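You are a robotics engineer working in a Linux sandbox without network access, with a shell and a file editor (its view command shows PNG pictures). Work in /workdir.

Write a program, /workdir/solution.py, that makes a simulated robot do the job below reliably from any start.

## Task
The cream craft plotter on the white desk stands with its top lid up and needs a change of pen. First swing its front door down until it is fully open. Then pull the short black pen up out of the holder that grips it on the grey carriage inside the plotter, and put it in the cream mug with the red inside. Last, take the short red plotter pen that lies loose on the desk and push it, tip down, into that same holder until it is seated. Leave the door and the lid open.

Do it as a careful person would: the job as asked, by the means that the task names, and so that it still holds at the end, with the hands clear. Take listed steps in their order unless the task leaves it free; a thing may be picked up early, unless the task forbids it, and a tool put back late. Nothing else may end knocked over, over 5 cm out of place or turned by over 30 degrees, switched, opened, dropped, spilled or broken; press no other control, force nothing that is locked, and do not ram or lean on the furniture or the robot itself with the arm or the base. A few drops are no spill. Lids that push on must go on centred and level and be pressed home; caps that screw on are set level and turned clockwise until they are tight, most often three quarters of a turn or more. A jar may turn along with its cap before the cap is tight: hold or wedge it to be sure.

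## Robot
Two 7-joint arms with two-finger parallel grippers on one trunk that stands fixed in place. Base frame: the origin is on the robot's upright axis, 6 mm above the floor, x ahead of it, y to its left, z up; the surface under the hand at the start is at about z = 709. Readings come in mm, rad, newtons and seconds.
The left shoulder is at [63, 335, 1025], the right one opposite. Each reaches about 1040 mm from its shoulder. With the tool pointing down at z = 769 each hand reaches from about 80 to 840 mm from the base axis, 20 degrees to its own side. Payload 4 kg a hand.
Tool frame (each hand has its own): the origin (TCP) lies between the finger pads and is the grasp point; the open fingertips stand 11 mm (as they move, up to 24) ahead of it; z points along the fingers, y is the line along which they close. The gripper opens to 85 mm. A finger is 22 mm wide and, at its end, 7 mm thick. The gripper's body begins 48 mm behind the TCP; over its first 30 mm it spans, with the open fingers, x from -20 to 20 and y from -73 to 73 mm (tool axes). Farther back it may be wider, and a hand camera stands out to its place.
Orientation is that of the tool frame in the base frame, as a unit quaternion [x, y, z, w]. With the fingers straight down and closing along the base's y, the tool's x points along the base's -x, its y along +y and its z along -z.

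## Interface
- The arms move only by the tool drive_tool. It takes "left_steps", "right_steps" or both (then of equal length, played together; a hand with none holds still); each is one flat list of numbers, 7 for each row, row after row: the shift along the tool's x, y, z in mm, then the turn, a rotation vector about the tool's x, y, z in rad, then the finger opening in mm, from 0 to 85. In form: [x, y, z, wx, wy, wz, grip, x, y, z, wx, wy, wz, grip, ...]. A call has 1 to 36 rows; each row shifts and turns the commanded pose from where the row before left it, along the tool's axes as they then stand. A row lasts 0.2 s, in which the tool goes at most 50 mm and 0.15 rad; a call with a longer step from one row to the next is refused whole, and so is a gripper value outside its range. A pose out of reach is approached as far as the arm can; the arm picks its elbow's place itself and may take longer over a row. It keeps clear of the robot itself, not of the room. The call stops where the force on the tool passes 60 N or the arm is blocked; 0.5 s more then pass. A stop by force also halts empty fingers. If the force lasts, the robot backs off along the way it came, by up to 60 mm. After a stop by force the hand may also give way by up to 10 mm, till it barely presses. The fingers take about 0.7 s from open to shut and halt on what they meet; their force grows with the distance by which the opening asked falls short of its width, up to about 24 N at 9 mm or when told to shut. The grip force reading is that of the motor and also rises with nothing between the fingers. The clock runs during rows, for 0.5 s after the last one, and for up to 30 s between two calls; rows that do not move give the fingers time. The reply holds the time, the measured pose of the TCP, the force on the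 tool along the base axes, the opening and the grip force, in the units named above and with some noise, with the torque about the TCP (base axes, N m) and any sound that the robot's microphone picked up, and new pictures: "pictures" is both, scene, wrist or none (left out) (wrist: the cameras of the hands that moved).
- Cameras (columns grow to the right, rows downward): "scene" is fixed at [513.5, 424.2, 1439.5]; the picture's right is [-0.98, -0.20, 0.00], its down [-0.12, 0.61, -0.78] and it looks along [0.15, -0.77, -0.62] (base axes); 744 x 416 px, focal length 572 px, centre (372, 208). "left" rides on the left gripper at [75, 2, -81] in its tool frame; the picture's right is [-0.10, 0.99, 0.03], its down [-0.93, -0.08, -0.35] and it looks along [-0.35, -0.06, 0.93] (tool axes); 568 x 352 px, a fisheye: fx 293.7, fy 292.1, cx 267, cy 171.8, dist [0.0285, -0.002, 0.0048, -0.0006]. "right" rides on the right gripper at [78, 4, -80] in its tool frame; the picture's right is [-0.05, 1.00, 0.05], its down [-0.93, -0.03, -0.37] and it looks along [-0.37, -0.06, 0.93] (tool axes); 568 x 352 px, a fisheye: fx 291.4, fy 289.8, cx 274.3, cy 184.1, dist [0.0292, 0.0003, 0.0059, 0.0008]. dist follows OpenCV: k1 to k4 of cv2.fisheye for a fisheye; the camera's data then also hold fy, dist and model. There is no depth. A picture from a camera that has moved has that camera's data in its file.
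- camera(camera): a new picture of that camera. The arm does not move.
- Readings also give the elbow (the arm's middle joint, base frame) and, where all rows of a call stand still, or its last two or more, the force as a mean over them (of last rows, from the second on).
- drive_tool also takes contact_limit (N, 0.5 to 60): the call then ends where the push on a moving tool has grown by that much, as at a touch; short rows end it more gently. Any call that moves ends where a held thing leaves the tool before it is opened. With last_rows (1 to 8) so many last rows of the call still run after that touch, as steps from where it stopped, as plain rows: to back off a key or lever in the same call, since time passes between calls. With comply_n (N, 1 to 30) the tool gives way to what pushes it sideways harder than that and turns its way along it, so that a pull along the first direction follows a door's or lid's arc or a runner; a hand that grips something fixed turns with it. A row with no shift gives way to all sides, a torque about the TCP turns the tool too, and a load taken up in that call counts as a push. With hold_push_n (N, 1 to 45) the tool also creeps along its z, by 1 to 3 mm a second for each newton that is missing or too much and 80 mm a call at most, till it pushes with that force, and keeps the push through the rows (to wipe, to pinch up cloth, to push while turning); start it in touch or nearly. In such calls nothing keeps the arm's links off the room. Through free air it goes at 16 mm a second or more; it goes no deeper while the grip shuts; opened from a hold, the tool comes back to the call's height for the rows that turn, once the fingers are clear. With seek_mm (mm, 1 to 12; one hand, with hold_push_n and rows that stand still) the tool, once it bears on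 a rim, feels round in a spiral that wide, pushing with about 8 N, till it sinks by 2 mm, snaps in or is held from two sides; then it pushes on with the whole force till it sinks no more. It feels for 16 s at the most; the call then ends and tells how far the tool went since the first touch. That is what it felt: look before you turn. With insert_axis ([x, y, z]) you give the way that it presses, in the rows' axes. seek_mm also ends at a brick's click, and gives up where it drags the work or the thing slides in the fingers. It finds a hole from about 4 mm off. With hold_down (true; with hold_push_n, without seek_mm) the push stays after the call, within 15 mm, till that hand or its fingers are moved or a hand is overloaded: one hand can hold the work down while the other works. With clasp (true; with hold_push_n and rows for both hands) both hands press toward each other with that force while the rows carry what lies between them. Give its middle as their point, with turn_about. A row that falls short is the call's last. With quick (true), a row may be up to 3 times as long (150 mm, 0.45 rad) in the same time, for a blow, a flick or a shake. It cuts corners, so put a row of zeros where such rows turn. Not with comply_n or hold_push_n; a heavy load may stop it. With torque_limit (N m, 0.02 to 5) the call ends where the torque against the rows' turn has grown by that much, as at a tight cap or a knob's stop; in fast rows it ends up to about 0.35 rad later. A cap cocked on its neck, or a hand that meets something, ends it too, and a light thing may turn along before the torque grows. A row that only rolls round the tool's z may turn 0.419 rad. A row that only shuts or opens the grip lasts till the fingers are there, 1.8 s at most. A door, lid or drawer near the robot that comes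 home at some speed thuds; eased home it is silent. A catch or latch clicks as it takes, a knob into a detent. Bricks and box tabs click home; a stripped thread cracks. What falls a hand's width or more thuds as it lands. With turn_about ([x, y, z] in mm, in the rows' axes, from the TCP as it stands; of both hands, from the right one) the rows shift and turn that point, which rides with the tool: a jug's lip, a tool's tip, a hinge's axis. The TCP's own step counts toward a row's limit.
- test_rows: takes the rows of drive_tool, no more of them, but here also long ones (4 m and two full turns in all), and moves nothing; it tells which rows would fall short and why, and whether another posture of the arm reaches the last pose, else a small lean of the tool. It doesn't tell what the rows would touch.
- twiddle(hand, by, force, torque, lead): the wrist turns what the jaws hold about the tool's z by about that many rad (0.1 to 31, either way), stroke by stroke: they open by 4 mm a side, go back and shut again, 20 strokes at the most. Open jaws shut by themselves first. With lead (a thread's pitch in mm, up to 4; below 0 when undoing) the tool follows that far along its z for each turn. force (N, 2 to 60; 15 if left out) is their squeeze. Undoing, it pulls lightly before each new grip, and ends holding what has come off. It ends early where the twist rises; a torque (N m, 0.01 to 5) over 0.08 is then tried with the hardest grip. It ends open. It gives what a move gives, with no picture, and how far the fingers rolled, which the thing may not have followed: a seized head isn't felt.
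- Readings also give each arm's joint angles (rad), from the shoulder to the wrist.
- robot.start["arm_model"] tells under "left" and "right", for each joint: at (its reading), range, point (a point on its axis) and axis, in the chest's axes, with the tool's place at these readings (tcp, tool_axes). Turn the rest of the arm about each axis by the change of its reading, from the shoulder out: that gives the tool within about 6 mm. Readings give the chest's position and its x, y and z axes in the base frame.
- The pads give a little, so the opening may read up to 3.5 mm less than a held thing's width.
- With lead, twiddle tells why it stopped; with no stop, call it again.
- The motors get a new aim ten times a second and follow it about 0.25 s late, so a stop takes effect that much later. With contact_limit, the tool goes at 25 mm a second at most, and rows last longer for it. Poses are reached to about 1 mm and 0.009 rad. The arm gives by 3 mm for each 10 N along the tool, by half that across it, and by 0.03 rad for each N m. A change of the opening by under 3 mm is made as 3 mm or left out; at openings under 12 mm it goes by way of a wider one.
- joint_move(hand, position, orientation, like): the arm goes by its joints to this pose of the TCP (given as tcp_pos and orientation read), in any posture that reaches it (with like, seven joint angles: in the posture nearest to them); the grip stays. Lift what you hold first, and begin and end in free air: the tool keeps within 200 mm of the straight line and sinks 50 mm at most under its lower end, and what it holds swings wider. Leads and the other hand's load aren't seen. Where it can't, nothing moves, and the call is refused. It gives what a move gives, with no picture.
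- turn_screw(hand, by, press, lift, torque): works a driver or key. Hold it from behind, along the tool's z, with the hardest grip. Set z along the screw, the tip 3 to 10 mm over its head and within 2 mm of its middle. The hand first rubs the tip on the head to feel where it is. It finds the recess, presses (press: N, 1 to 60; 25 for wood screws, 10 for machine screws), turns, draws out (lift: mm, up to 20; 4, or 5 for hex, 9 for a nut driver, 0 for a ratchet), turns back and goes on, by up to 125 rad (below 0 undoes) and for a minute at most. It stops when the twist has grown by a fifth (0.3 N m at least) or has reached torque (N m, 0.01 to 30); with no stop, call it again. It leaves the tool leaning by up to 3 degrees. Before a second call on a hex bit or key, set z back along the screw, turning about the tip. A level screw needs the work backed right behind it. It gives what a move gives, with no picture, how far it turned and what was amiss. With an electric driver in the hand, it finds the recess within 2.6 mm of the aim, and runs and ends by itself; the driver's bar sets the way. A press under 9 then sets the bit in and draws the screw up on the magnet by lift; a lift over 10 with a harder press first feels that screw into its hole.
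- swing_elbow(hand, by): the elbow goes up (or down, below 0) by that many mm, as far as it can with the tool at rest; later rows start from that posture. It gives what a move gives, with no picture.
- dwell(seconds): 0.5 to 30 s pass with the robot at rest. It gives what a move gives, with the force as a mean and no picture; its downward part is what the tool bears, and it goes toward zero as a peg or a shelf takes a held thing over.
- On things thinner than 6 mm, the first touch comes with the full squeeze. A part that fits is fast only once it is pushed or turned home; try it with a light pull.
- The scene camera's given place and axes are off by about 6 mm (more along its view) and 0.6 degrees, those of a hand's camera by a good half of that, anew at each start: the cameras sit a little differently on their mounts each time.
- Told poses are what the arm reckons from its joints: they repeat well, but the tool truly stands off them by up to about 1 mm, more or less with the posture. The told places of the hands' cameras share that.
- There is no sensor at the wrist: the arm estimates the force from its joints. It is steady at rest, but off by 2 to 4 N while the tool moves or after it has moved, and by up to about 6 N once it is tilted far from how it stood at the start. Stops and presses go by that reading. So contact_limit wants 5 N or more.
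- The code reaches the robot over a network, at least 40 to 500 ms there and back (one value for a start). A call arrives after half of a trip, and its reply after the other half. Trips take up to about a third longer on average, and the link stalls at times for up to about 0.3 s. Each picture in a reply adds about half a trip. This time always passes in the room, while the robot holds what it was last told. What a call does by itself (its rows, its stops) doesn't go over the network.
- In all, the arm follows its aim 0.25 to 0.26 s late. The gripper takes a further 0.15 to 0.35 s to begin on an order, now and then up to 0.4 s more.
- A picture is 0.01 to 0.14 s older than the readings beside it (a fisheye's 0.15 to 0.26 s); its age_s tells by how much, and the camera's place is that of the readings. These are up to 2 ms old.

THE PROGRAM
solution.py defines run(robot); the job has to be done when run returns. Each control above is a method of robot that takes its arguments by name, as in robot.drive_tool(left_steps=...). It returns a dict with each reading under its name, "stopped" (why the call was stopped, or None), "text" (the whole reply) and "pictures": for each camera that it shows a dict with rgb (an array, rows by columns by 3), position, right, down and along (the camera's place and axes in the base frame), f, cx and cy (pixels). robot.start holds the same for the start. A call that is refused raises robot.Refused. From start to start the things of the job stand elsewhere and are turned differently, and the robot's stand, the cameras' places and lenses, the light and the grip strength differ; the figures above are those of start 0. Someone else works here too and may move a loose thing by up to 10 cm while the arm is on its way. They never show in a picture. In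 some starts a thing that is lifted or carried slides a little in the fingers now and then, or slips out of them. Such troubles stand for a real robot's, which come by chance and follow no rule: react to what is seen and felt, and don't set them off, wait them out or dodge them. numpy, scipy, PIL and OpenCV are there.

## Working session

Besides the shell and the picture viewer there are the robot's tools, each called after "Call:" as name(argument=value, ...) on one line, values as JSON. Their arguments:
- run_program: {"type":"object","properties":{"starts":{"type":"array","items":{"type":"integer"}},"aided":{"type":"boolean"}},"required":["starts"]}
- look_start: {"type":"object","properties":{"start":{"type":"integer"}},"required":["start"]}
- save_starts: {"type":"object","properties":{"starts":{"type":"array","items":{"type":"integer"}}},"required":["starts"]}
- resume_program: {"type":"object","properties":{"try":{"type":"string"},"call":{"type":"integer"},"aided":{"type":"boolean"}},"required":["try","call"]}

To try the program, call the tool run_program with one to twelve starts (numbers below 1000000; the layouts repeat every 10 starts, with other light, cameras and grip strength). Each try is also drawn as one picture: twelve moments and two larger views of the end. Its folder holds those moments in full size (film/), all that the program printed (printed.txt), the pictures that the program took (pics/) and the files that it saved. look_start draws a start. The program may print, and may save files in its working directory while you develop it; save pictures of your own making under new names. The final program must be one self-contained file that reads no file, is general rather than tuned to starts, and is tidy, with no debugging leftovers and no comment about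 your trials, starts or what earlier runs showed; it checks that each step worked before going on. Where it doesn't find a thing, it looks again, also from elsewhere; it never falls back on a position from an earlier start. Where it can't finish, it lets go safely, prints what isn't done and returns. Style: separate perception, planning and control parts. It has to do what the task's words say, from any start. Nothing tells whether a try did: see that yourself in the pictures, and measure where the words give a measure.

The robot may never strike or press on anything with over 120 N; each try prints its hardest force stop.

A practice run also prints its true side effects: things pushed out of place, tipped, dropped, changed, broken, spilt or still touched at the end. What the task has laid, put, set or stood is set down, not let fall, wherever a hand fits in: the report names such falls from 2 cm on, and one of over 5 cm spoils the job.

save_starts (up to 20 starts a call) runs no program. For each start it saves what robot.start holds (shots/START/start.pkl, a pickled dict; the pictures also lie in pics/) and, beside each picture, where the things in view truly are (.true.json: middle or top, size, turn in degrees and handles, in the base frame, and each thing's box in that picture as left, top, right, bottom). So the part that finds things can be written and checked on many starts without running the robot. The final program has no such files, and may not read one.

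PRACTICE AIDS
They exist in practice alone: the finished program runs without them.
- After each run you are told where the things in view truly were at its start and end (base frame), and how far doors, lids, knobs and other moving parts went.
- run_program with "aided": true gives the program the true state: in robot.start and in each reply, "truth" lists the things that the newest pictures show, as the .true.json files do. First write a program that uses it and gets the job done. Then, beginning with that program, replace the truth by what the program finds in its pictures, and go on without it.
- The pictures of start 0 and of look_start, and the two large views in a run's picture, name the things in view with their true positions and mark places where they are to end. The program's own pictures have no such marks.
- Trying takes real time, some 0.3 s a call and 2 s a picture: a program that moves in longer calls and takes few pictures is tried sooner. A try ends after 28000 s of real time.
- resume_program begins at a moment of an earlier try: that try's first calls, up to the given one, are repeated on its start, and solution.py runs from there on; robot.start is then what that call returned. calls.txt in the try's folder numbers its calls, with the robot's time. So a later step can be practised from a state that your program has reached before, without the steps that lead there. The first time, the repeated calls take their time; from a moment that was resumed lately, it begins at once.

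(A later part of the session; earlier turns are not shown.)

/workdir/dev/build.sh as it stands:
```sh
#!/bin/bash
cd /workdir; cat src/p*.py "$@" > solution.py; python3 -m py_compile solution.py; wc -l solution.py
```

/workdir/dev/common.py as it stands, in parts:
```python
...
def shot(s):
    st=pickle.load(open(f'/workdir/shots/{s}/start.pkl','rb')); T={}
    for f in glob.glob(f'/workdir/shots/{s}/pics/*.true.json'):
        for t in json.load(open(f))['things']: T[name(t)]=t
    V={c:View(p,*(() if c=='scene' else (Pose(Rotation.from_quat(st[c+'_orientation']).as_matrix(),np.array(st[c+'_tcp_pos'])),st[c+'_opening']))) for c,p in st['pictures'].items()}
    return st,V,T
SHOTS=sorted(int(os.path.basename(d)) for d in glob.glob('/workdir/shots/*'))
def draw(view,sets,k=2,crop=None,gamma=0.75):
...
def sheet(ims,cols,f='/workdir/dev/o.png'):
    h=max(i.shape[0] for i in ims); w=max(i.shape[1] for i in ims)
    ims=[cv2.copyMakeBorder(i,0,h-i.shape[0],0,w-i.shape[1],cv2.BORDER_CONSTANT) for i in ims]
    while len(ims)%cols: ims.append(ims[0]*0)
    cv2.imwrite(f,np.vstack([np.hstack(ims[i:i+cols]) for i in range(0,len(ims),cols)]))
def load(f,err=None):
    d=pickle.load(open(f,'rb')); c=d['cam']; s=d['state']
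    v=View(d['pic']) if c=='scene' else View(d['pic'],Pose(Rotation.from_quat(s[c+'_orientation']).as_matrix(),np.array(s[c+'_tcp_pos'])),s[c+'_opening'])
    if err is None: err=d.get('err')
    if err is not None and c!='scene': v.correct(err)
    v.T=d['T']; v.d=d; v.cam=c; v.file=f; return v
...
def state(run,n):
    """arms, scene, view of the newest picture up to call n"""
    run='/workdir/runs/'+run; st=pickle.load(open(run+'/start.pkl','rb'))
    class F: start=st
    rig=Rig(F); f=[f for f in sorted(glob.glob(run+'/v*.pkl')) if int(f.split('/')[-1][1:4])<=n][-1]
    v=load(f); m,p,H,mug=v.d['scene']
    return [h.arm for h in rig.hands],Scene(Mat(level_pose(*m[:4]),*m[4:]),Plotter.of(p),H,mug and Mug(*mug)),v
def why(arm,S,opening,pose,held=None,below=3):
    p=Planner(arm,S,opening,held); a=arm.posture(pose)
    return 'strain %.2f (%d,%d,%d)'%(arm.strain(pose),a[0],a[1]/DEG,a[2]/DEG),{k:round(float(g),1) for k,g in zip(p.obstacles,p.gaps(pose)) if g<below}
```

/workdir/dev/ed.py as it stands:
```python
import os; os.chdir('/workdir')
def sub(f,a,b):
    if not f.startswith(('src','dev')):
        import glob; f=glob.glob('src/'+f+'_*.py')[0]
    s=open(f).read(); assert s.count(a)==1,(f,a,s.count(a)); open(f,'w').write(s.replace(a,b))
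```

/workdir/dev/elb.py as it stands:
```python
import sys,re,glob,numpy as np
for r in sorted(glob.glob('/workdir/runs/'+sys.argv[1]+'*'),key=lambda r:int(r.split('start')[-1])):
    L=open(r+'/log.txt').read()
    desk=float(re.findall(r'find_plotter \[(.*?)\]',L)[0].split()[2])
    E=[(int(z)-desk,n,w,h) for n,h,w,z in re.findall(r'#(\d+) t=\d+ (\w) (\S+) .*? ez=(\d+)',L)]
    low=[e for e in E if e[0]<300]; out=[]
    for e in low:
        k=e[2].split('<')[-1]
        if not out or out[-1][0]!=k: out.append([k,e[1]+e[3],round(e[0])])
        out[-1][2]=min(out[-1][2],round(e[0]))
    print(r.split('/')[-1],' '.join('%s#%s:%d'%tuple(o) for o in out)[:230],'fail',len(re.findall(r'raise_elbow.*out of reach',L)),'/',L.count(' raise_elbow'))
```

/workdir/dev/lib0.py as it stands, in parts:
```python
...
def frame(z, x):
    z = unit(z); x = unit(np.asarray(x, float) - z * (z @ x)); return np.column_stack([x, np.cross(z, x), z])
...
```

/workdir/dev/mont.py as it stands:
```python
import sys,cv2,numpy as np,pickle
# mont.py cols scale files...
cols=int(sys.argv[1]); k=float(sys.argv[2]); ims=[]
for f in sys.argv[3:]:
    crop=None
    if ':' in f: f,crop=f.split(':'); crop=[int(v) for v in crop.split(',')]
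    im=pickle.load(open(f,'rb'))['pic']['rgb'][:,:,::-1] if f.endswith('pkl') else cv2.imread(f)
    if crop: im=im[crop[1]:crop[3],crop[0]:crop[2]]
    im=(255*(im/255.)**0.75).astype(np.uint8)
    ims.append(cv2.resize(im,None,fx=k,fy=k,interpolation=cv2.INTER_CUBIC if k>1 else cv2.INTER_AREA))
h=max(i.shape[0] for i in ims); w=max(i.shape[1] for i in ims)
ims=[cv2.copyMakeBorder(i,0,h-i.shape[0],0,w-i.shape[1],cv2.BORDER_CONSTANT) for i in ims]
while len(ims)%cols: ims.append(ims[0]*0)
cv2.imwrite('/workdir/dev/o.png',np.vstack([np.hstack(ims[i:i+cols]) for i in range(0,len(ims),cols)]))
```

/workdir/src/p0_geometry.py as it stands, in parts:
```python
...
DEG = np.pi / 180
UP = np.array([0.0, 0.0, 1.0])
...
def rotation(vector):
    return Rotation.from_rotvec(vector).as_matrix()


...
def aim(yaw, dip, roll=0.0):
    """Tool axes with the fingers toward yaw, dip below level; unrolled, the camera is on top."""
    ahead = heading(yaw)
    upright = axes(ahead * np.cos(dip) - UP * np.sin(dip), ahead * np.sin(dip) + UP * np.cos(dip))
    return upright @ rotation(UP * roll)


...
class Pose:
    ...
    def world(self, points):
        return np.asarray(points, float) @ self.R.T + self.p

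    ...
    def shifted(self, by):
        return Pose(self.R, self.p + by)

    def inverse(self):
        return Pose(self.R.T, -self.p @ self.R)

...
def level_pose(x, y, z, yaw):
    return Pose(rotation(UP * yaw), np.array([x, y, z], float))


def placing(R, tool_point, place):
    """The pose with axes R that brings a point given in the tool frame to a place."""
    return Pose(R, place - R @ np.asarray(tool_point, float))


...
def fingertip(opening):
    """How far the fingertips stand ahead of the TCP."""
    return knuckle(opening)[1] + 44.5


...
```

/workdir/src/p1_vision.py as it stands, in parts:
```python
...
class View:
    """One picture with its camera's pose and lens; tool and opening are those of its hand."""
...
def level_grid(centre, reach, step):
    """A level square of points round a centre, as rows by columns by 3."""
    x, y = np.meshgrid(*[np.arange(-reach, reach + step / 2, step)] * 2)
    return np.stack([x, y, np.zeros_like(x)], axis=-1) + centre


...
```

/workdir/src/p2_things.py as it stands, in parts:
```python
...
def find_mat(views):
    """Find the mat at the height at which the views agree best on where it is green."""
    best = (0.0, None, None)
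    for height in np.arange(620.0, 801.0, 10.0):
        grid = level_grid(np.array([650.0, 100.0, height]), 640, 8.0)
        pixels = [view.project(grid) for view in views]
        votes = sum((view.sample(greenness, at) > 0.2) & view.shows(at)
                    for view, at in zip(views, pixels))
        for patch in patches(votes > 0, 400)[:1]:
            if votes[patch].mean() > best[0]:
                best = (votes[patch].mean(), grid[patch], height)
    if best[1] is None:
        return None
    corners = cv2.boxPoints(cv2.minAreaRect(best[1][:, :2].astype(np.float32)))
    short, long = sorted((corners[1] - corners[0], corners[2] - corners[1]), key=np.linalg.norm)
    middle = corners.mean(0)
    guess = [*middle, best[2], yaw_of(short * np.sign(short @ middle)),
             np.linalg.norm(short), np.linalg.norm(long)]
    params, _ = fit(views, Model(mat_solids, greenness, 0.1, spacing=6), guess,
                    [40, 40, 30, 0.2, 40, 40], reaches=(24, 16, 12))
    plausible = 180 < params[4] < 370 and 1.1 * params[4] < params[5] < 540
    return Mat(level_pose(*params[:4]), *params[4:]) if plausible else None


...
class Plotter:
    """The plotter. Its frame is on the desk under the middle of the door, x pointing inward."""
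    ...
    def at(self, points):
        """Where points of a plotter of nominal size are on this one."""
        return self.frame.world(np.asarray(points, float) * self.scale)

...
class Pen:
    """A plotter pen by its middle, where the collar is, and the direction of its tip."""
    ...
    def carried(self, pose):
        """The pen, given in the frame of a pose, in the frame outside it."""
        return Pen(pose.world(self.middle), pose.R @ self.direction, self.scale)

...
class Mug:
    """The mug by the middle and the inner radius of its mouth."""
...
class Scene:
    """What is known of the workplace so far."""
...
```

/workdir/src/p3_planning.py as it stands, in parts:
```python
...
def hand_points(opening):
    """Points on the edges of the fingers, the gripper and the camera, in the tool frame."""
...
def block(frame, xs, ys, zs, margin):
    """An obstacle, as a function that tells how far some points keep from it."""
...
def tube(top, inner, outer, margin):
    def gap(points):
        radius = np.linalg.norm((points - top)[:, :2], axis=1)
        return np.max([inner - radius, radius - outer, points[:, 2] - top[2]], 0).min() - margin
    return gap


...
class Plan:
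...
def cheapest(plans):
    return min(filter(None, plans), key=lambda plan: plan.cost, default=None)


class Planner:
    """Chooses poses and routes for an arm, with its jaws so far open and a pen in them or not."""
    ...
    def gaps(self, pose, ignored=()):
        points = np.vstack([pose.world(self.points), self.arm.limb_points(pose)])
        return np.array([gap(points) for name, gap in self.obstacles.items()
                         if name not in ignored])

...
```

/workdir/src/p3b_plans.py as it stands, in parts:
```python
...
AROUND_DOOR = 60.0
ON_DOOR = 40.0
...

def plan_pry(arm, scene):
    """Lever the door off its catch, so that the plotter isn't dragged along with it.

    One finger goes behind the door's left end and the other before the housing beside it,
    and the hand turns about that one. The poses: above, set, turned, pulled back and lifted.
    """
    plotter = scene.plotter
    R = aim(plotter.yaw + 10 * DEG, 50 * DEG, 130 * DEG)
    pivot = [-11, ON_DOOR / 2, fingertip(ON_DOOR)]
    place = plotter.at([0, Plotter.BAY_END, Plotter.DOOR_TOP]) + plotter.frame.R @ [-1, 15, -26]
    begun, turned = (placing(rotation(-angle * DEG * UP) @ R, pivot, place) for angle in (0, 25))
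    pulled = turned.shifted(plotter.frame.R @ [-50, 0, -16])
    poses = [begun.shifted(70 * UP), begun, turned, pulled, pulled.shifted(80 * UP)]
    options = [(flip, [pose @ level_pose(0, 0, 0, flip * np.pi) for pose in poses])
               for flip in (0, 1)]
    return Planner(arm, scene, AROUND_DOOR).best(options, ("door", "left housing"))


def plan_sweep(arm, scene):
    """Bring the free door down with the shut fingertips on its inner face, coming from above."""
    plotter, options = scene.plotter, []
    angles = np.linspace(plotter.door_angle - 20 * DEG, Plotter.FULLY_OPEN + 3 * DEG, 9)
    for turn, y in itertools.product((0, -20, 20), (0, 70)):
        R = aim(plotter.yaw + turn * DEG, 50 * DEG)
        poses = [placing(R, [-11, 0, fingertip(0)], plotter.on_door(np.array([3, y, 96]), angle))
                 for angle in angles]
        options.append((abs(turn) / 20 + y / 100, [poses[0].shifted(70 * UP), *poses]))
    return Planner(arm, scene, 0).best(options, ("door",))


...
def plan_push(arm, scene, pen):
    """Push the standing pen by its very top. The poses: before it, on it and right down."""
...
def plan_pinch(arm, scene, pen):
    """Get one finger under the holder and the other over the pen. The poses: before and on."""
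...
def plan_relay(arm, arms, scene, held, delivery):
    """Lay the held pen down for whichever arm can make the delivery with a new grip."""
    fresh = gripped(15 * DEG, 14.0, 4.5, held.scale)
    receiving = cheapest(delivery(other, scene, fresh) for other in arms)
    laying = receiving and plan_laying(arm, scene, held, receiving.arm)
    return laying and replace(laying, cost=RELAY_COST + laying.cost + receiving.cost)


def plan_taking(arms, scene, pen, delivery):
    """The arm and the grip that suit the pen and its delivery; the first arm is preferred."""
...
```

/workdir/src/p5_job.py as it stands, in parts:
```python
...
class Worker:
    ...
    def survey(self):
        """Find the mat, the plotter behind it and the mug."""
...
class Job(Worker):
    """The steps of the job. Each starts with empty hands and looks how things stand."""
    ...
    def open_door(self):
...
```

Call:
run_program(starts=[30,32,37,38], aided=true)

```text
start 30: the program ran to its end; ended at 328 s after 210 calls; force stops 0; side effects: none; picture: runs/023_start30/film.png
truly, at the start (base frame, mm): plotter front door middle [842.0, -26.0, 777.0], turned to 0.0 degrees (shut 0.0, open 88.0); plotter pen middle [889.0, -161.0, 779.0], turned -96.0 degrees; heart mug middle [592.0, -292.0, 757.0], turned 173.0 degrees; plotter pen middle [451.0, -326.0, 717.0], turned -10.0 degrees; pen holder top [889.0, -161.0, 738.0], turned -96.0 degrees; grid craft mat middle [688.0, 9.0, 710.0], turned -95.0 degrees; tablet cover middle [725.0, 337.0, 719.0], turned to -0.0 degrees (shut 0.0, open 150.0); tablet middle [725.0, 337.0, 713.0], turned -100.0 degrees; store flyer middle [342.0, -419.0, 709.0], its own corners [[367.0, -341.0, 709.0], [261.0, -437.0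, 709.0], [316.0, -497.0, 709.0], [422.0, -401.0, 709.0]], 100% lying open
truly, at the end (base frame, mm): plotter front door middle [793.0, -21.0, 730.0], turned to 88.0 degrees (shut 0.0, open 88.0); plotter pen middle [614.0, -306.0, 722.0], turned 88.0 degrees; heart mug middle [592.0, -292.0, 757.0], turned 173.0 degrees; plotter pen middle [891.0, -159.0, 779.0], turned -48.0 degrees; pen holder top [891.0, -159.0, 738.0], turned -96.0 degrees; glasses case flap middle [373.0, -570.0, 749.0], turned to -0.0 degrees (shut 0.0, open 140.0); receipt middle [343.0, -447.0, 710.0], its own corners [[348.0, -391.0, 710.0], [293.0, -474.0, 710.0], [337.0, -503.0, 709.0], [393.0, -420.0, 709.0]], 100% lying open; store flyer middle [342.0, -419.0, 709.0], its own corners [[367.0, -341.0, 709.0], [261.0, -437.0, 709.0], [316.0, -497.0, 709.0], [422.0, -401.0, 709.0]], 100% lying open; birthday coupon middle [364.0, -450.0, 710.0], its own corners [[370.0, -388.0, 710.0], [305.0, -473.0, 710.0], [358.0, -513.0, 709.0], [423.0, -428.0, 709.0]], 100% lying open; glasses case middle [374.0, -563.0, 729.0], turned -103.0 degrees; envelope middle [240.0, -577.0, 717.0], its own corners [[218.0, -493.0, 717.0], [172.0, -629.0, 717.0], [262.0, -660.0, 717.0], [308.0, -524.0, 717.0]], 100% lying open; padded mailer middle [236.0, -573.0, 713.0]
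truly, parts that move: plotter front door turns from 0 (shut) to 88 (open) degrees: 0 at the start, 0 to 88 on the way, 88 at the end; tablet cover turns from 0 (shut) to 150 (open) degrees: -0 at the start, -0 to -0 on the way, -0 at the end; glasses case flap turns from 0 (shut) to 140 (open) degrees: -0 at the start, -0 to -0 on the way, -0 at the end; plotter power key slides from 0 (shut) to 2 (open) mm: -0 at the start, -0 to -0 on the way, -0 at the end; plotter lid turns from 0 (shut) to 92 (open) degrees: 92 at the start, 92 to 92 on the way, 92 at the end; plotter heart key slides from 0 (shut) to 2 (open) mm: -0 at the start, -0 to -0 on the way, -0 at the end; plotter pen holder slides from 0 (shut) to 9 (open) mm: -0 at the start, -0 to 8.6 on the way, -0 at the end; plotter slider slides from -33 (shut) to 33 (open) mm: 0 at the start, 0 to 2.6 on the way, 2 at the end
The pen is changed.

start 32: the program ran to its end; ended at 344 s after 168 calls; force stops 0; side effects: none; picture: runs/023_start32/film.png
truly, at the start (base frame, mm): plotter front door middle [526.0, 618.0, 797.0], turned to 0.0 degrees (shut 0.0, open 88.0); plotter pen middle [660.0, 559.0, 799.0], turned -49.0 degrees; heart mug middle [547.0, 248.0, 774.0], turned 43.0 degrees; plotter pen middle [474.0, 113.0, 736.0], turned 48.0 degrees; pen holder top [660.0, 559.0, 757.0], turned -49.0 degrees; store flyer middle [470.0, -30.0, 728.0], its own corners [[430.0, 43.0, 728.0], [428.0, -103.0, 728.0], [511.0, -104.0, 728.0], [513.0, 42.0, 728.0]], 100% lying open; receipt middle [492.0, -49.0, 729.0], its own corners [[454.0, -5.0, 729.0], [477.0, -105.0, 729.0], [530.0, -93.0, 728.0], [507.0, 7.0, 728.0]], 100% lying open; birthday coupon middle [508.0,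 -32.0, 729.0], its own corners [[466.0, 17.0, 729.0], [483.0, -91.0, 729.0], [550.0, -81.0, 728.0], [534.0, 27.0, 728.0]], 100% lying open; headphone cord middle [591.0, 58.0, 730.0]; glasses case flap middle [607.0, -108.0, 771.0], turned to -0.0 degrees (shut 0.0, open 140.0); glasses case middle [602.0, -102.0, 750.0], turned -55.0 degrees; grid craft mat middle [392.0, 527.0, 729.0], turned -49.0 degrees; envelope middle [517.0, -216.0, 736.0], its own corners [[440.0, -175.0, 736.0], [508.0, -304.0, 736.0], [594.0, -258.0, 736.0], [526.0, -129.0, 736.0]], 100% lying open; padded mailer middle [511.0, -217.0, 732.0]; headphone jack plug middle [667.0, -4.0, 731.0], turned -69.0 degrees; headphones middle [678.0, 126.0, 741.0], turned -53.0 degrees
truly, at the end (base frame, mm): plotter front door middle [526.0, 618.0, 797.0], turned to 0.0 degrees (shut 0.0, open 88.0); plotter pen middle [660.0, 559.0, 799.0], turned -49.0 degrees; heart mug middle [547.0, 248.0, 774.0], turned 43.0 degrees; plotter pen middle [474.0, 113.0, 736.0], turned 48.0 degrees; pen holder top [660.0, 559.0, 757.0], turned -49.0 degrees; grid craft mat middle [392.0, 527.0, 729.0], turned -49.0 degrees; plotter power key middle [680.0, 486.0, 862.0], slid to -0.0 (shut 0.0, open 2.0)
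truly, parts that move: plotter front door turns from 0 (shut) to 88 (open) degrees: 0 at the start, 0 to 0 on the way, 0 at the end; glasses case flap turns from 0 (shut) to 140 (open) degrees: -0 at the start, -0 to -0 on the way, -0 at the end; plotter lid turns from 0 (shut) to 92 (open) degrees: 92 at the start, 92 to 92 on the way, 92 at the end; plotter power key slides from 0 (shut) to 2 (open) mm: -0 at the start, -0 to -0 on the way, -0 at the end; plotter pen holder slides from 0 (shut) to 9 (open) mm: -0 at the start, -0 to -0 on the way, -0 at the end; plotter heart key slides from 0 (shut) to 2 (open) mm: -0 at the start, -0 to -0 on the way, -0 at the end; plotter slider slides from -34 (shut) to 34 (open) mm: 0 at the start, 0 to 0 on the way, 0 at the end; plotter star key slides from 0 (shut) to 2 (open) mm: -0 at the start, -0 to -0 on the way, -0 at the end
Trouble: no hand has room to open the door.
Trouble: no hand has room to open the door.
Trouble: no hand has room to open the door.
Trouble: no hand has room to open the door.
Trouble: no hand has room to open the door.
Trouble: no hand has room to open the door.
Trouble: no hand has room to open the door.
Trouble: no hand has room to open the door.
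Not done: opening the door, putting the black pen in the mug, seating the red pen in the holder.

start 37: the program ran to its end; ended at 297 s after 208 calls; force stops 0; side effects: none; picture: runs/023_start37/film.png
truly, at the start (base frame, mm): plotter front door middle [809.0, 187.0, 772.0], turned to 0.0 degrees (shut 0.0, open 88.0); plotter pen middle [883.0, 66.0, 774.0], turned -84.0 degrees; heart mug middle [611.0, -120.0, 756.0], turned 12.0 degrees; plotter pen middle [501.0, -255.0, 713.0], turned 6.0 degrees; pen holder top [883.0, 66.0, 733.0], turned -84.0 degrees; headphone cord middle [549.0, -297.0, 707.0]; headphones middle [657.0, -288.0, 717.0], turned -88.0 degrees; store flyer middle [404.0, -299.0, 705.0], its own corners [[413.0, -217.0, 705.0], [329.0, -333.0, 705.0], [395.0, -380.0, 705.0], [478.0, -265.0, 705.0]], 100% lying open; birthday coupon middle [433.0, -325.0, 706.0], its own corners [[428.0, -263.0, 705.0], [380.0, -357.0, 706.0], [439.0, -387.0, 705.0], [487.0, -293.0, 705.0]], 100% lying open; receipt middle [410.0, -326.0, 706.0], its own corners [[404.0, -270.0, 706.0], [367.0, -362.0, 705.0], [417.0, -382.0, 705.0], [454.0, -289.0, 705.0]], 100% lying open; headphone jack plug middle [575.0, -387.0, 708.0], turned -104.0 degrees; glasses case flap middle [469.0, -436.0, 744.0], turned to -0.0 degrees (shut 0.0, open 140.0); plotter star key middle [863.0, -47.0, 835.0], slid to -0.0 (shut 0.0, open 2.0); glasses case middle [469.0, -429.0, 725.0], turned -90.0 degrees; plotter heart key middle [860.0, -25.0, 835.0], slid to -0.0 (shut 0.0, open 2.0); candle lid middle [659.0, -468.0, 782.0], turned -146.0 degrees
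truly, at the end (base frame, mm): plotter front door middle [761.0, 182.0, 725.0], turned to 88.0 degrees (shut 0.0, open 88.0); plotter pen middle [586.0, -127.0, 719.0], turned 56.0 degrees; heart mug middle [610.0, -120.0, 756.0], turned 12.0 degrees; plotter pen middle [886.0, 66.0, 774.0], turned 14.0 degrees; pen holder top [886.0, 66.0, 733.0], turned -84.0 degrees; glasses case flap middle [469.0, -436.0, 744.0], turned to -0.0 degrees (shut 0.0, open 140.0); envelope middle [338.0, -473.0, 713.0], its own corners [[299.0, -396.0, 713.0], [282.0, -538.0, 713.0], [376.0, -549.0, 713.0], [393.0, -408.0, 713.0]], 100% lying open; padded mailer middle [333.0, -470.0, 709.0]; glasses case middle [469.0, -429.0, 725.0], turned -90.0 degrees; receipt middle [410.0, -326.0, 706.0], its own corners [[404.0, -270.0, 706.0], [367.0, -362.0, 705.0], [417.0, -382.0, 705.0], [454.0, -289.0, 705.0]], 100% lying open; gift tag middle [444.0, -520.0, 705.0], turned -94.0 degrees
truly, parts that move: plotter front door turns from 0 (shut) to 88 (open) degrees: 0 at the start, 0 to 88 on the way, 88 at the end; glasses case flap turns from 0 (shut) to 140 (open) degrees: -0 at the start, -0 to -0 on the way, -0 at the end; plotter star key slides from 0 (shut) to 2 (open) mm: -0 at the start, -0 to -0 on the way, -0 at the end; plotter heart key slides from 0 (shut) to 2 (open) mm: -0 at the start, -0 to -0 on the way, -0 at the end; plotter power key slides from 0 (shut) to 2 (open) mm: -0 at the start, -0 to -0 on the way, -0 at the end; plotter pen holder slides from 0 (shut) to 9 (open) mm: -0 at the start, -0 to 8.5 on the way, -0 at the end; plotter lid turns from 0 (shut) to 92 (open) degrees: 92 at the start, 92 to 92 on the way, 92 at the end; plotter slider slides from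 -33 (shut) to 33 (open) mm: 0 at the start, 0 to 4.9 on the way, 3.5 at the end
The pen is changed.

start 38: the program ran to its end; ended at 290 s after 211 calls; force stops 0; side effects: none; picture: runs/023_start38/film.png
truly, at the start (base frame, mm): plotter front door middle [839.0, 161.0, 775.0], turned to 0.0 degrees (shut 0.0, open 88.0); plotter pen middle [915.0, 41.0, 777.0], turned -83.0 degrees; heart mug middle [646.0, -144.0, 757.0], turned 165.0 degrees; plotter pen middle [538.0, -282.0, 716.0], turned 7.0 degrees; pen holder top [915.0, 41.0, 736.0], turned -83.0 degrees; store flyer middle [444.0, -328.0, 709.0], its own corners [[452.0, -247.0, 708.0], [371.0, -363.0, 708.0], [436.0, -409.0, 708.0], [517.0, -293.0, 708.0]], 100% lying open; receipt middle [451.0, -354.0, 709.0], its own corners [[444.0, -299.0, 709.0], [409.0, -391.0, 709.0], [458.0, -410.0, 708.0], [493.0, -318.0, 709.0]], 100% lying open; birthday coupon middle [474.0, -356.0, 711.0], its own corners [[468.0, -294.0, 709.0], [422.0, -389.0, 710.0], [481.0, -418.0, 714.0], [527.0, -323.0, 708.0]], 100% lying open; headphone cord middle [588.0, -323.0, 710.0]; glasses case flap middle [511.0, -467.0, 752.0], turned to -0.0 degrees (shut 0.0, open 140.0); headphones middle [695.0, -315.0, 721.0], turned -87.0 degrees
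truly, at the end (base frame, mm): plotter front door middle [792.0, 155.0, 729.0], turned to 88.0 degrees (shut 0.0, open 88.0); heart mug middle [646.0, -144.0, 757.0], turned 165.0 degrees; plotter pen middle [915.0, 41.0, 777.0], turned 14.0 degrees; pen holder top [916.0, 41.0, 736.0], turned -83.0 degrees; glasses case flap middle [511.0, -467.0, 752.0], turned to -0.0 degrees (shut 0.0, open 140.0); envelope middle [381.0, -501.0, 716.0], its own corners [[341.0, -426.0, 716.0], [326.0, -567.0, 716.0], [420.0, -577.0, 716.0], [435.0, -436.0, 716.0]], 100% lying open; padded mailer middle [374.0, -501.0, 712.0]; receipt middle [451.0, -354.0, 709.0], its own corners [[444.0, -299.0, 709.0], [409.0, -391.0, 709.0], [458.0, -410.0, 708.0], [493.0, -318.0, 709.0]], 100% lying open; glasses case middle [511.0, -458.0, 731.0], turned -90.0 degrees; birthday coupon middle [473.0, -357.0, 711.0], its own corners [[467.0, -295.0, 709.0], [421.0, -389.0, 711.0], [479.0, -419.0, 714.0], [526.0, -324.0, 708.0]], 100% lying open; store flyer middle [444.0, -328.0, 709.0], its own corners [[452.0, -247.0, 708.0], [371.0, -363.0, 708.0], [436.0, -408.0, 708.0], [517.0, -293.0, 708.0]], 100% lying open
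truly, parts that move: plotter front door turns from 0 (shut) to 88 (open) degrees: 0 at the start, 0 to 88 on the way, 88 at the end; glasses case flap turns from 0 (shut) to 140 (open) degrees: -0 at the start, -0 to -0 on the way, -0 at the end; plotter lid turns from 0 (shut) to 92 (open) degrees: 92 at the start, 92 to 92 on the way, 92 at the end; plotter power key slides from 0 (shut) to 2 (open) mm: -0 at the start, -0 to -0 on the way, -0 at the end; plotter heart key slides from 0 (shut) to 2 (open) mm: -0 at the start, -0 to -0 on the way, -0 at the end; plotter pen holder slides from 0 (shut) to 8 (open) mm: -0 at the start, -0 to 8.5 on the way, -0 at the end; plotter slider slides from -33 (shut) to 33 (open) mm: 0 at the start, -0.7 to 2.1 on the way, 1.1 at the end; plotter star key slides from 0 (shut) to 2 (open) mm: -0 at the start, -0 to -0 on the way, -0 at the end
The pen is changed.
```

```bash
cd /workdir; python3 dev/elb.py 023; cat > /tmp/a.py <<'E'
exec(open('/workdir/dev/common.py').read())
arms,S,v=state('023_start32',60)
print(S.plotter.params)
_b=Planner.best
def best(self,options,*a,**k):
    for c,ps in sorted(options,key=lambda o:o[0])[:5]: print(round(c,1),[why(self.arm,S,60,p,None,0.01) for p in ps])
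    return _b(self,options,*a,**k)
Planner.best=best
for a in arms: print(plan_pry(a,S) is not None)
import json
for s in SHOTS:
    st,V,T=shot(s)
    if 'plotter front door' in T: print(s,T['plotter front door']['centre'][:2],round(T['pen holder']['yaw']+90) if 'pen holder' in T else '',end='; ')
E
python3 /tmp/a.py; cat dev/t_plan.py; python3 dev/mont.py 2 1 runs/022_start32/pics/*001*scene.png runs/023_start32/pics/*001*scene.png
```

```text
023_start30 travel#140r:271 fail 0 / 7
023_start32  fail 0 / 10
023_start37 travel#145r:105 seat_red_pen#147r:234 insert_red_pen#157r:237 seat_red_pen#158r:267 measure_seat#160r:271 fail 1 / 5
023_start38 travel#147r:144 seat_red_pen#149r:242 insert_red_pen#160r:245 seat_red_pen#161r:279 measure_seat#164r:288 fail 1 / 8
[528.49 619.54 723.97   0.71   1.04   0.     0.    -0.  ]
0 [('strain 0.76 (368,5,128)', {}), ('strain 0.76 (350,19,128)', {}), ('strain 0.96 (369,25,162)', {'door': -2.2, 'left housing': -1.9}), ('strain 1.03 (322,30,168)', {}), ('strain 0.97 (341,25,164)', {})]
1 [('strain 0.63 (368,5,-51)', {}), ('strain 0.71 (350,19,-51)', {}), ('strain 0.62 (369,25,-17)', {'door': -1.4, 'left housing': -1.9, 'left end': -21.3}), ('strain 0.84 (322,30,-11)', {}), ('strain 0.75 (341,25,-15)', {})]
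False
0 [('strain 2.10 (963,61,141)', {}), ('strain 2.07 (956,57,141)', {}), ('strain 2.31 (1008,71,156)', {'door': -2.2, 'left housing': -1.9}), ('strain 2.13 (970,71,157)', {}), ('strain 2.16 (976,75,155)', {})]
1 [('strain 2.10 (963,61,-38)', {}), ('strain 2.07 (956,57,-38)', {}), ('strain 2.31 (1008,71,-23)', {'door': -1.4, 'left housing': -1.9, 'left end': -21.3}), ('strain 2.13 (970,71,-22)', {}), ('strain 2.16 (976,75,-24)', {})]
False
0 [842.0, -26.0] -6; 1 [802.0, 55.0] -4; 2 [822.0, 279.0] 41; 3 [796.0, 108.0] 2; 4 [897.0, 71.0] -3; 5 [912.0, 165.0] 5; 6 [857.0, 232.0] 43; 7 [809.0, 187.0] 6; 8 [839.0, 161.0] 7; 9 [843.0, 116.0] -2; 10 [842.0, -26.0] -6; 11 [802.0, 55.0] -4; 12 [822.0, 279.0] 41; 13 [796.0, 108.0] 2; 14 [897.0, 71.0] -3; 15 [912.0, 165.0] 5; 16 [857.0, 232.0] 43; 17 [809.0, 187.0] 6; 18 [839.0, 161.0] 7; 19 [843.0, 116.0] -2; 20 [842.0, -26.0] -6; 21 [802.0, 55.0] -4; 22 [822.0, 279.0] 41; 23 [796.0, 108.0] 2; 24 [897.0, 71.0] -3; 25 [912.0, 165.0] 5; 26 [857.0, 232.0] 43; 27 [809.0, 187.0] 6; 28 [839.0, 161.0] 7; 29 [843.0, 116.0] -2; 999990 [842.0, -26.0] -6; 999991 [802.0, 55.0] -4; 999992 [822.0, 279.0] 41; 999993 [796.0, 108.0] 2; 999994 [897.0, 71.0] -3; 999995 [912.0, 165.0] 5; 999996 [857.0, 232.0] ; 999997 [809.0, 187.0] 6; 999998 [839.0, 161.0] 7; 999999 [843.0, 116.0] -2; exec(open('/workdir/dev/common.py').read())
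def truth_scene(s):
    st,V,T=shot(s)
    D=T['plotter front door']; n=np.cross(-unit(D['axis']),UP); z=D['pivot'][2]-19; sc=(D['centre'][2]-z)/67.6
    P=Plotter(level_pose(*D['centre'][:2],z,yaw_of(n)),np.ones(3)*sc,0.)
    mat=Mat(P.frame@level_pose(-157,20,0,0),275,410)
    m=T.get('heart mug'); mug=m and Mug(np.array([*m['centre'][:2],m['foot_top_z'][1]])+P.frame.R[:,0]*22,m['size'][1]/2-4)
    chest=Pose(np.array(st['chest axes']).T,np.array(st['chest position']))
    arms={c:Arm(st['arm_model'][c],chest,V[c].tool.inverse()@V[c].pose) for c in ('left','right')}
    return st,V,T,Scene(mat,P,P.at(Plotter.HOLDER_HOME),mug),arms
if __name__=='__main__':
  print(len(hand_points(22)))
  seen=set()
  for s in SHOTS:
    try: st,V,T,S,arms=truth_scene(s)
    except KeyError: continue
    if s%10 in seen or S.mug is None or 'plotter pen_flat' not in T: continue
    seen.add(s%10); P=S.plotter; So=replace(S,plotter=replace(P,door_angle=88*DEG)); H=S.holder; pen=Pen(H,-UP,P.scale[1])
    t=time.time(); o=[]; A=list(arms.values()); nm=lambda r:'LR'[A.index(r.arm)]
    yd=lambda p:'(%d,%d)'%(round(wrap(yaw_of(p.R[:,2])-P.yaw)/DEG),round(-np.arcsin(p.R[2,2])/DEG))
    r=plan_pry(A[0],S); o.append('pry %.1f %s'%(r.cost,[int(A[0].posture(p)[0]) for p in r.poses]))
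    for nme,p,dl in [('black',pen,plan_lowering)]+[('red%+d'%sg,Pen(np.array(T['plotter pen_flat']['centre']),aim(P.yaw+sg*90*DEG,Pen.LYING_DIP)[:,2],1.),plan_insertion) for sg in (1,-1)]:
        o.append('| '+nme)
        for k in range(3):
            r=plan_taking(A,So,p,dl)
            if not r: o.append('NONE'); break
            h=p.carried(r.poses[-1].inverse()); o.append(nm(r)+'%d'%round(np.arctan2(h.direction[2],-h.direction[0])/DEG)+' %.1f'%r.cost)
            d=dl(r.arm,So,h)
            if d: o.append(yd(d.poses[-1])+'tip%d'%round(d.poses[-1].world(h.tip)[2]-P.frame.p[2]-9)); break
            p=h.carried(plan_relay(r.arm,A,So,h,dl).poses[-1])
    print(s%10,' '.join(o),'t%.1f'%(time.time()-t))
    o=[]
    for a in A:
        for rise in (3,10):
            p=Pen(H+rise*UP,-UP,P.scale[1]); r=plan_push(a,So,p); q=plan_pinch(a,So,p)
            o.append('%s%d push %s pinch %s'%('LR'[A.index(a)],rise,r and yd(r.poses[1]),q and yd(q.poses[1])))
    print('    ',' | '.join(o))
```

```bash
cd /workdir && ls runs/023_start32 | head -8; cat > /tmp/a.py <<'E'
exec(open('/workdir/dev/common.py').read())
ims=[]
for r in ('022_start32','023_start32'):
    st=pickle.load(open(f'/workdir/runs/{r}/start.pkl','rb')); p=st['pictures']['scene']
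    print(st['left_tcp_pos'],st['right_tcp_pos'],p['position'],p['f'],st['pictures']['left']['f'],st['chest position'])
    ims.append(draw(View(p),[],k=1))
sheet(ims,2)
E
python3 /tmp/a.py; grep -h "find_plotter" runs/0*_start2/log.txt runs/0*_start12/log.txt | cut -c1-50 | awk '{print $2,$3}' | sort | uniq | head -20 | tr '\n' ' '
```

```text
calls.txt
film
film.png
log.txt
pics
printed.txt
solution.py
start.pkl
[374.5, 267.6, 1150.8] [443.3, -121.0, 1064.7] [ 361.5  638.7 1519.2] 571.5 308.8 [0.2, 0.0, 1024.9]
[298.3, 454.7, 1142.5] [374.0, 38.9, 1056.5] [-287.7  742.  1680.6] 571.5 308.8 [0.2, 0.0, 1024.9]
[821.9 277.9 [821.9 278.2 [822.1 278. [822.2 277.9 [822.2 278.1 [822.2 278.4 [822.3 277.9 [822.4 277.8 [822.4 278.1 [822.4 278.5 [822.4 278.6 [822.5 278.5 [822.5 278.7 [822.6 278.5 [822.7 278.4 [822.8 278.9 
```

View /workdir/dev/o.png

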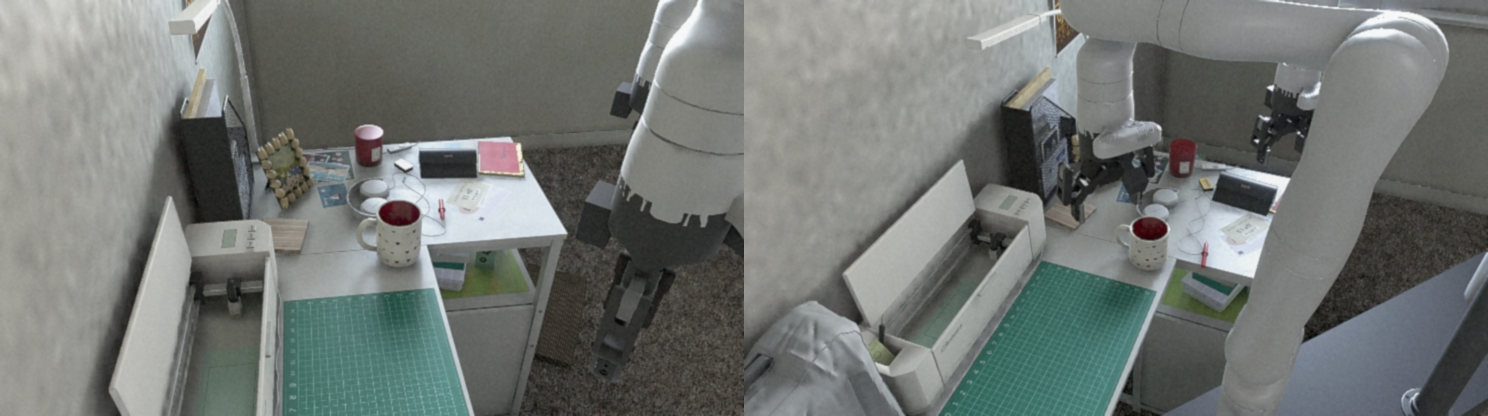

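```bash
cd /workdir && cat > dev/t_stands.py <<'E'
exec(open('/workdir/dev/common.py').read())
A,S0,v=state('023_start37',150); T=v.T; P0=S0.plotter
red0=np.array([501,-255,712.2])
def stand(x,y,yaw):
    base=P0.frame@level_pose(x,y,-P0.frame.p[2],-yaw*DEG); M=base.inverse()
    return M,Scene(replace(S0.mat,frame=M@S0.mat.frame),replace(P0,frame=M@P0.frame),M.world(S0.holder),Mug(M.world(S0.mug.mouth),S0.mug.radius))
nm=lambda r:'LR'[A.index(r.arm)] if r else '?'
def one(a):
    x,y,yaw=a; M,So=stand(x,y,yaw); P=So.plotter; S=replace(So,plotter=replace(P,door_angle=0.)); o=[]
    o.append('rest'+''.join('.' if Planner(a,S,85).gaps(a.rest).min()>20 else '!' for a in A))
    o.append('pry '+nm(cheapest(plan_pry(a,S) for a in A)))
    if FULL:
        pen=Pen(So.holder,-UP,P.scale[1])
        for nme,p,dl in [('blk',pen,plan_lowering)]+[('red',Pen(M.world(red0),aim(P.yaw+sg*90*DEG,Pen.LYING_DIP)[:,2],1.),plan_insertion) for sg in (1,-1)]:
            s=''
            for k in range(3):
                r=plan_taking(A,So,p,dl); s+=nm(r)
                if not r: break
                h=p.carried(r.poses[-1].inverse())
                if dl(r.arm,So,h): break
                p=h.carried(plan_relay(r.arm,A,So,h,dl).poses[-1])
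            else: s+='?'
            o.append(nme+' '+s)
        o.append('push '+''.join(nm(plan_push(a,So,pen)).replace('?','') for a in A)+' pinch '+''.join(nm(plan_pinch(a,So,Pen(So.holder+7*UP,-UP,1.))).replace('?','') for a in A))
        o.append('sweep '+nm(cheapest(plan_sweep(a,replace(So,plotter=replace(P,door_angle=.7))) for a in A)))
    return '%5d %4d %3d '%a+' '.join(o)
if __name__=='__main__' and len(sys.argv)>1:
    FULL=sys.argv[1]=='full'
    import multiprocessing as mp
    G=list(itertools.product((-790,-900),(-130,130,400),(-45,-22,0,22,45,68,90)))
    R=mp.get_context('fork').Pool(2).map(one,G)
    print(('\n' if FULL else ' |').join(R))
E
time OMP_NUM_THREADS=1 python3 dev/t_stands.py full
```

```text
 -790 -130 -45 rest.. pry ? blk R red RR red RR push R pinch R sweep R
 -790 -130 -22 rest.. pry L blk R red RR red RR push LR pinch LR sweep R
 -790 -130   0 rest.. pry L blk L red R red RL push LR pinch LR sweep L
 -790 -130  22 rest.. pry L blk L red L red LL push L pinch L sweep L
 -790 -130  45 rest.. pry ? blk L red L red LL push L pinch L sweep ?
 -790 -130  68 rest.. pry ? blk L red L red LL push L pinch L sweep ?
 -790 -130  90 rest.. pry ? blk ? red L red LL push L pinch L sweep L
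 -790  130 -45 rest.. pry ? blk R red R red RR push R pinch R sweep R
 -790  130 -22 rest.. pry ? blk R red R red RR push R pinch R sweep R
 -790  130   0 rest.. pry L blk R red R red RR push LR pinch LR sweep R
 -790  130  22 rest.. pry L blk L red R red RL push LR pinch LR sweep L
 -790  130  45 rest.. pry ? blk L red LL red LL push L pinch L sweep L
 -790  130  68 rest.. pry ? blk L red L red LL push L pinch L sweep L
 -790  130  90 rest.. pry ? blk L red L red LL push L pinch L sweep ?
 -790  400 -45 rest.. pry ? blk R red R red RR push R pinch R sweep R
 -790  400 -22 rest.. pry R blk R red R red RR push R pinch R sweep R
 -790  400   0 rest.. pry R blk R red R red RR push R pinch R sweep R
 -790  400  22 rest.. pry L blk R red RR red RR push R pinch R sweep R
 -790  400  45 rest.. pry L blk L red RL red RL push L pinch L sweep L
 -790  400  68 rest.. pry L blk L red LL red LL push L pinch L sweep L
 -790  400  90 rest.. pry ? blk L red LL red LL push L pinch L sweep L
 -900 -130 -45 rest.. pry ? blk R red R red RR push R pinch R sweep R
 -900 -130 -22 rest.. pry ? blk R red R red RR push R pinch R sweep R
 -900 -130   0 rest.. pry L blk L red RL red RL push L pinch L sweep L
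 -900 -130  22 rest.. pry L blk L red L red LL push L pinch L sweep L
 -900 -130  45 rest.. pry L blk L red L red LL push L pinch L sweep L
 -900 -130  68 rest.. pry ? blk L red L red LL push L pinch L sweep L
 -900 -130  90 rest.. pry ? blk L red L red LL push L pinch L sweep L
 -900  130 -45 rest.. pry ? blk R red R red RR push R pinch R sweep R
 -900  130 -22 rest.. pry ? blk R red R red RR push R pinch R sweep R
 -900  130   0 rest.. pry ? blk R red R red RR push R pinch R sweep R
 -900  130  22 rest.. pry L blk L red RL red RL push L pinch L sweep L
 -900  130  45 rest.. pry L blk L red LL red LL push L pinch L sweep L
 -900  130  68 rest.. pry L blk L red L red LL push L pinch L sweep L
 -900  130  90 rest.. pry ? blk L red L red LL push L pinch L sweep L
 -900  400 -45 rest.. pry R blk R red R red RR push R pinch R sweep R
 -900  400 -22 rest.. pry R blk R red R red RR push R pinch R sweep R
 -900  400   0 rest.. pry R blk R red R red RR push R pinch R sweep R
 -900  400  22 rest.. pry ? blk ? red ? red ? push  pinch  sweep ?
 -900  400  45 rest.. pry L blk L red ? red ? push L pinch L sweep L
 -900  400  68 rest.. pry L blk L red LL red LL push L pinch L sweep L
 -900  400  90 rest.. pry L blk L red LL red LL push L pinch L sweep L
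real	3m57.475s
user	7m28.055s
sys	0m0.079s
```

```bash
cd /workdir && cat > /tmp/e.py <<'E'
exec(open('/workdir/dev/ed.py').read())
s=open('src/p3b_plans.py').read()
a=s.index('def plan_pry'); b=s.index('def plan_sweep')
s=s[:a]+'''def pry_poses(plotter, side, turn, dip):
    """Lever the door off its catch, so that the plotter isn't dragged along with it.

    One finger hooks behind the door's end, on the left for a side of 1, and the other stands on
    the housing beside it, and the hand turns about that one. It comes in turned toward that side.
    The poses: above, set, turned, pulled back and lifted.
    """
    roll = np.pi / 2 + np.arctan(np.tan(turn + 38 * DEG) * np.sin(dip))
    R = aim(plotter.yaw + side * turn, dip, side * roll)
    corner = np.array([-11, side * ON_DOOR / 2, 0])
    hook = plotter.frame.R.T @ R @ (-2 * corner)
    depth = hook[2] + (hook[0] - 7) * np.tan(dip) / np.cos(turn)
    place = (plotter.at([0, side * Plotter.BAY_END, Plotter.DOOR_TOP])
             + plotter.frame.R @ [-1, side * 15, -depth])
    begun, turned = (placing(rotation(-side * angle * UP) @ R, corner + fingertip(ON_DOOR) * UP,
                             place) for angle in (0, 25 * DEG))
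    pulled = turned.shifted(plotter.frame.R @ [-50, 0, -16])
    return [begun.shifted(75 * UP), begun, turned, pulled, pulled.shifted(85 * UP)]


def plan_pry(arm, scene):
    """Pry at the door's left end if that can be done, which is away from the keys and the pen."""
    planner, plans = Planner(arm, scene, AROUND_DOOR), []
    for side, housing, cost in ((1, "left housing", 0), (-1, "right housing", 4)):
        options = [(cost + abs(turn - 10) / 15 + abs(dip - 50) / 8 + flip / 2,
                    [pose @ level_pose(0, 0, 0, flip * np.pi)
                     for pose in pry_poses(scene.plotter, side, turn * DEG, dip * DEG)])
                   for turn, dip, flip in itertools.product(range(0, 41, 10), (42, 50, 60), (0, 1))]
        plans.append(planner.best(options, ("door", housing)))
    return cheapest(plans)


'''+s[b:]
open('src/p3b_plans.py','w').write(s)
sub('p3b','''    for turn, y in itertools.product((0, -20, 20), (0, 70)):
        R = aim(plotter.yaw + turn * DEG, 50 * DEG)''','''    for turn, dip, y in itertools.product((0, -20, 20), (50, 65, 40), (0, 70, -50)):
        R = aim(plotter.yaw + turn * DEG, dip * DEG)''')
sub('p3b','options.append((abs(turn) / 20 + y / 100, [poses[0].shifted(70 * UP), *poses]))','''cost = abs(turn) / 20 + abs(dip - 50) / 10 + abs(y) / 100
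        options.append((cost, [poses[0].shifted(70 * UP), *poses]))''')
sub('p2','level_grid(np.array([650.0, 100.0, height]), 640, 8.0)','level_grid(np.array([550.0, 50.0, height]), 960, 8.0)')
E
python3 /tmp/e.py; cat > /tmp/a.py <<'E'
exec(open('/workdir/dev/common.py').read())
P=Plotter(level_pose(0,0,0,0),np.ones(3),0.); F=P.frame
hous=block(F,(0,200),(176.4,250),(0,129),0); door=block(F,(-2.3,3.1),(-174,174),(0,118),0); pen=tube(np.array([61,128.5,111]),-99,8,0)
for turn in range(0,41,10):
  for dip in (42,50,60):
    ps=pry_poses(P,1,turn*DEG,dip*DEG); o=[]
    H=hand_points(40); Ap,Bp=H[H[:,1]<0],H[H[:,1]>0]; W=hand_points(60)
    d9=block(Pose(rotation([0,-9*DEG,0]),19*UP),(-2.3,3.1),(-174,174),(0,99),0)
    a=ps[2].world(Ap); 
    print(turn,dip,'begun60 h %.1f d %.1f pen %.0f| begun A-h %.1f A-d %.1f B-d %.1f | turned A-h %.1f (open %.1f) B-h %.1f B-d9 %.1f  Ax %.1f low %.0f'%(hous(ps[1].world(W)),door(ps[1].world(W)),min(pen(p.world(W)) for p in ps),hous(ps[1].world(Ap)),door(ps[1].world(Ap)),door(ps[1].world(Bp)),hous(a),hous(ps[2].world(W)),hous(ps[2].world(Bp)),d9(ps[2].world(Bp)),a[a[:,2]<118,0].min(),a[:,2].min()))
E
python3 /tmp/a.py; OMP_NUM_THREADS=1 python3 dev/t_stands.py pry | sed 's/rest.. pry//g'
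```

```text
0 42 begun60 h 8.2 d 9.1 pen 34| begun A-h 3.5 A-d 2.3 B-d 4.2 | turned A-h 8.8 (open 6.8) B-h 1.0 B-d9 3.0  Ax -8.1 low 109
0 50 begun60 h 9.9 d 8.8 pen 31| begun A-h 5.5 A-d 1.7 B-d 5.6 | turned A-h 11.9 (open 6.9) B-h 1.0 B-d9 4.3  Ax -9.9 low 105
0 60 begun60 h 10.0 d 8.4 pen 27| begun A-h 7.4 A-d 2.2 B-d 6.5 | turned A-h 9.5 (open 6.8) B-h 1.0 B-d9 5.9  Ax -10.4 low 99
10 42 begun60 h 10.0 d 9.1 pen 30| begun A-h 4.8 A-d 1.9 B-d 3.2 | turned A-h 12.9 (open 7.2) B-h 1.0 B-d9 2.6  Ax -9.6 low 106
10 50 begun60 h 10.1 d 8.3 pen 28| begun A-h 6.5 A-d 2.6 B-d 5.0 | turned A-h 11.6 (open 7.2) B-h 1.0 B-d9 4.0  Ax -11.7 low 103
10 60 begun60 h 10.1 d 9.1 pen 25| begun A-h 8.0 A-d 3.0 B-d 6.7 | turned A-h 13.4 (open 7.0) B-h 1.0 B-d9 5.5  Ax -12.2 low 97
20 42 begun60 h 10.3 d 8.6 pen 26| begun A-h 6.2 A-d 1.8 B-d 3.2 | turned A-h 13.3 (open 7.6) B-h 1.0 B-d9 3.4  Ax -11.3 low 103
20 50 begun60 h 10.4 d 8.1 pen 25| begun A-h 7.5 A-d 3.1 B-d 4.7 | turned A-h 15.5 (open 7.4) B-h 1.0 B-d9 4.7  Ax -13.6 low 100
20 60 begun60 h 10.2 d 8.6 pen 23| begun A-h 8.5 A-d 2.7 B-d 6.8 | turned A-h 15.7 (open 7.1) B-h 1.0 B-d9 5.9  Ax -11.8 low 94
30 42 begun60 h 10.6 d 7.5 pen 23| begun A-h 7.7 A-d 1.7 B-d 3.9 | turned A-h 17.9 (open 7.9) B-h 1.0 B-d9 4.7  Ax -132.5 low 100
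30 50 begun60 h 10.5 d 8.1 pen 23| begun A-h 8.5 A-d 2.6 B-d 4.9 | turned A-h 19.0 (open 7.6) B-h 1.0 B-d9 5.6  Ax -12.6 low 97
30 60 begun60 h 10.3 d 8.3 pen 21| begun A-h 9.1 A-d 2.2 B-d 6.9 | turned A-h 18.4 (open 7.2) B-h 1.0 B-d9 6.6  Ax -13.6 low 91
40 42 begun60 h 10.7 d 6.0 pen 21| begun A-h 9.0 A-d 1.4 B-d 5.2 | turned A-h 19.7 (open 8.0) B-h 1.0 B-d9 5.5  Ax -130.8 low 97
40 50 begun60 h 10.5 d 6.6 pen 20| begun A-h 9.3 A-d 1.8 B-d 5.6 | turned A-h 20.1 (open 7.7) B-h 1.0 B-d9 6.6  Ax -124.8 low 94
40 60 begun60 h 10.2 d 5.8 pen 20| begun A-h 9.4 A-d 0.7 B-d 7.3 | turned A-h 20.4 (open 7.2) B-h 1.0 B-d9 6.9  Ax -21.1 low 87
 -790 -130 -45  R | -790 -130 -22  L | -790 -130   0  L | -790 -130  22  L | -790 -130  45  L | -790 -130  68  L | -790 -130  90  L | -790  130 -45  R | -790  130 -22  R | -790  130   0  L | -790  130  22  L | -790  130  45  L | -790  130  68  L | -790  130  90  L | -790  400 -45  R | -790  400 -22  R | -790  400   0  R | -790  400  22  L | -790  400  45  L | -790  400  68  L | -790  400  90  L | -900 -130 -45  R | -900 -130 -22  R | -900 -130   0  L | -900 -130  22  L | -900 -130  45  L | -900 -130  68  L | -900 -130  90  L | -900  130 -45  R | -900  130 -22  R | -900  130   0  L | -900  130  22  L | -900  130  45  L | -900  130  68  L | -900  130  90  L | -900  400 -45  R | -900  400 -22  R | -900  400   0  R | -900  400  22  L | -900  400  45  L | -900  400  68  L | -900  400  90  L
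```

```bash
cd /workdir; python3 - <<'E' > dev/x.py
import pickle
V={8:(1,30,50,1),18:(-1,10,50,0),28:(1,0,42,0),999998:(1,40,60,1),3:'sweep'}
print('_V=',{pickle.load(open(f'/workdir/shots/{s}/start.pkl','rb'))['pictures']['left']['f']:v for s,v in V.items()})
print('''
def run(robot):
    global plan_pry
    v=_V[robot.start['pictures']['left']['f']]; job=Job(robot); job.survey()
    def plan_pry(arm,scene):
        side,turn,dip,flip=v if v!='sweep' else (1,10,50,0)
        if (arm.shoulder[1]>0)!=(side>0): return None
        ps=[p@level_pose(0,0,0,flip*np.pi) for p in pry_poses(scene.plotter,side,turn*DEG,dip*DEG)]
        if v=='sweep': ps[3:]=[ps[2].shifted(UP),ps[2].shifted(80*UP)]
        return Plan(0,arm,ps)
    print(v); job.open_door(); print(job.scene.plotter.door_angle/DEG)
''')
E
dev/build.sh dev/hooks.py dev/x.py
```

```text
1984 solution.py
```

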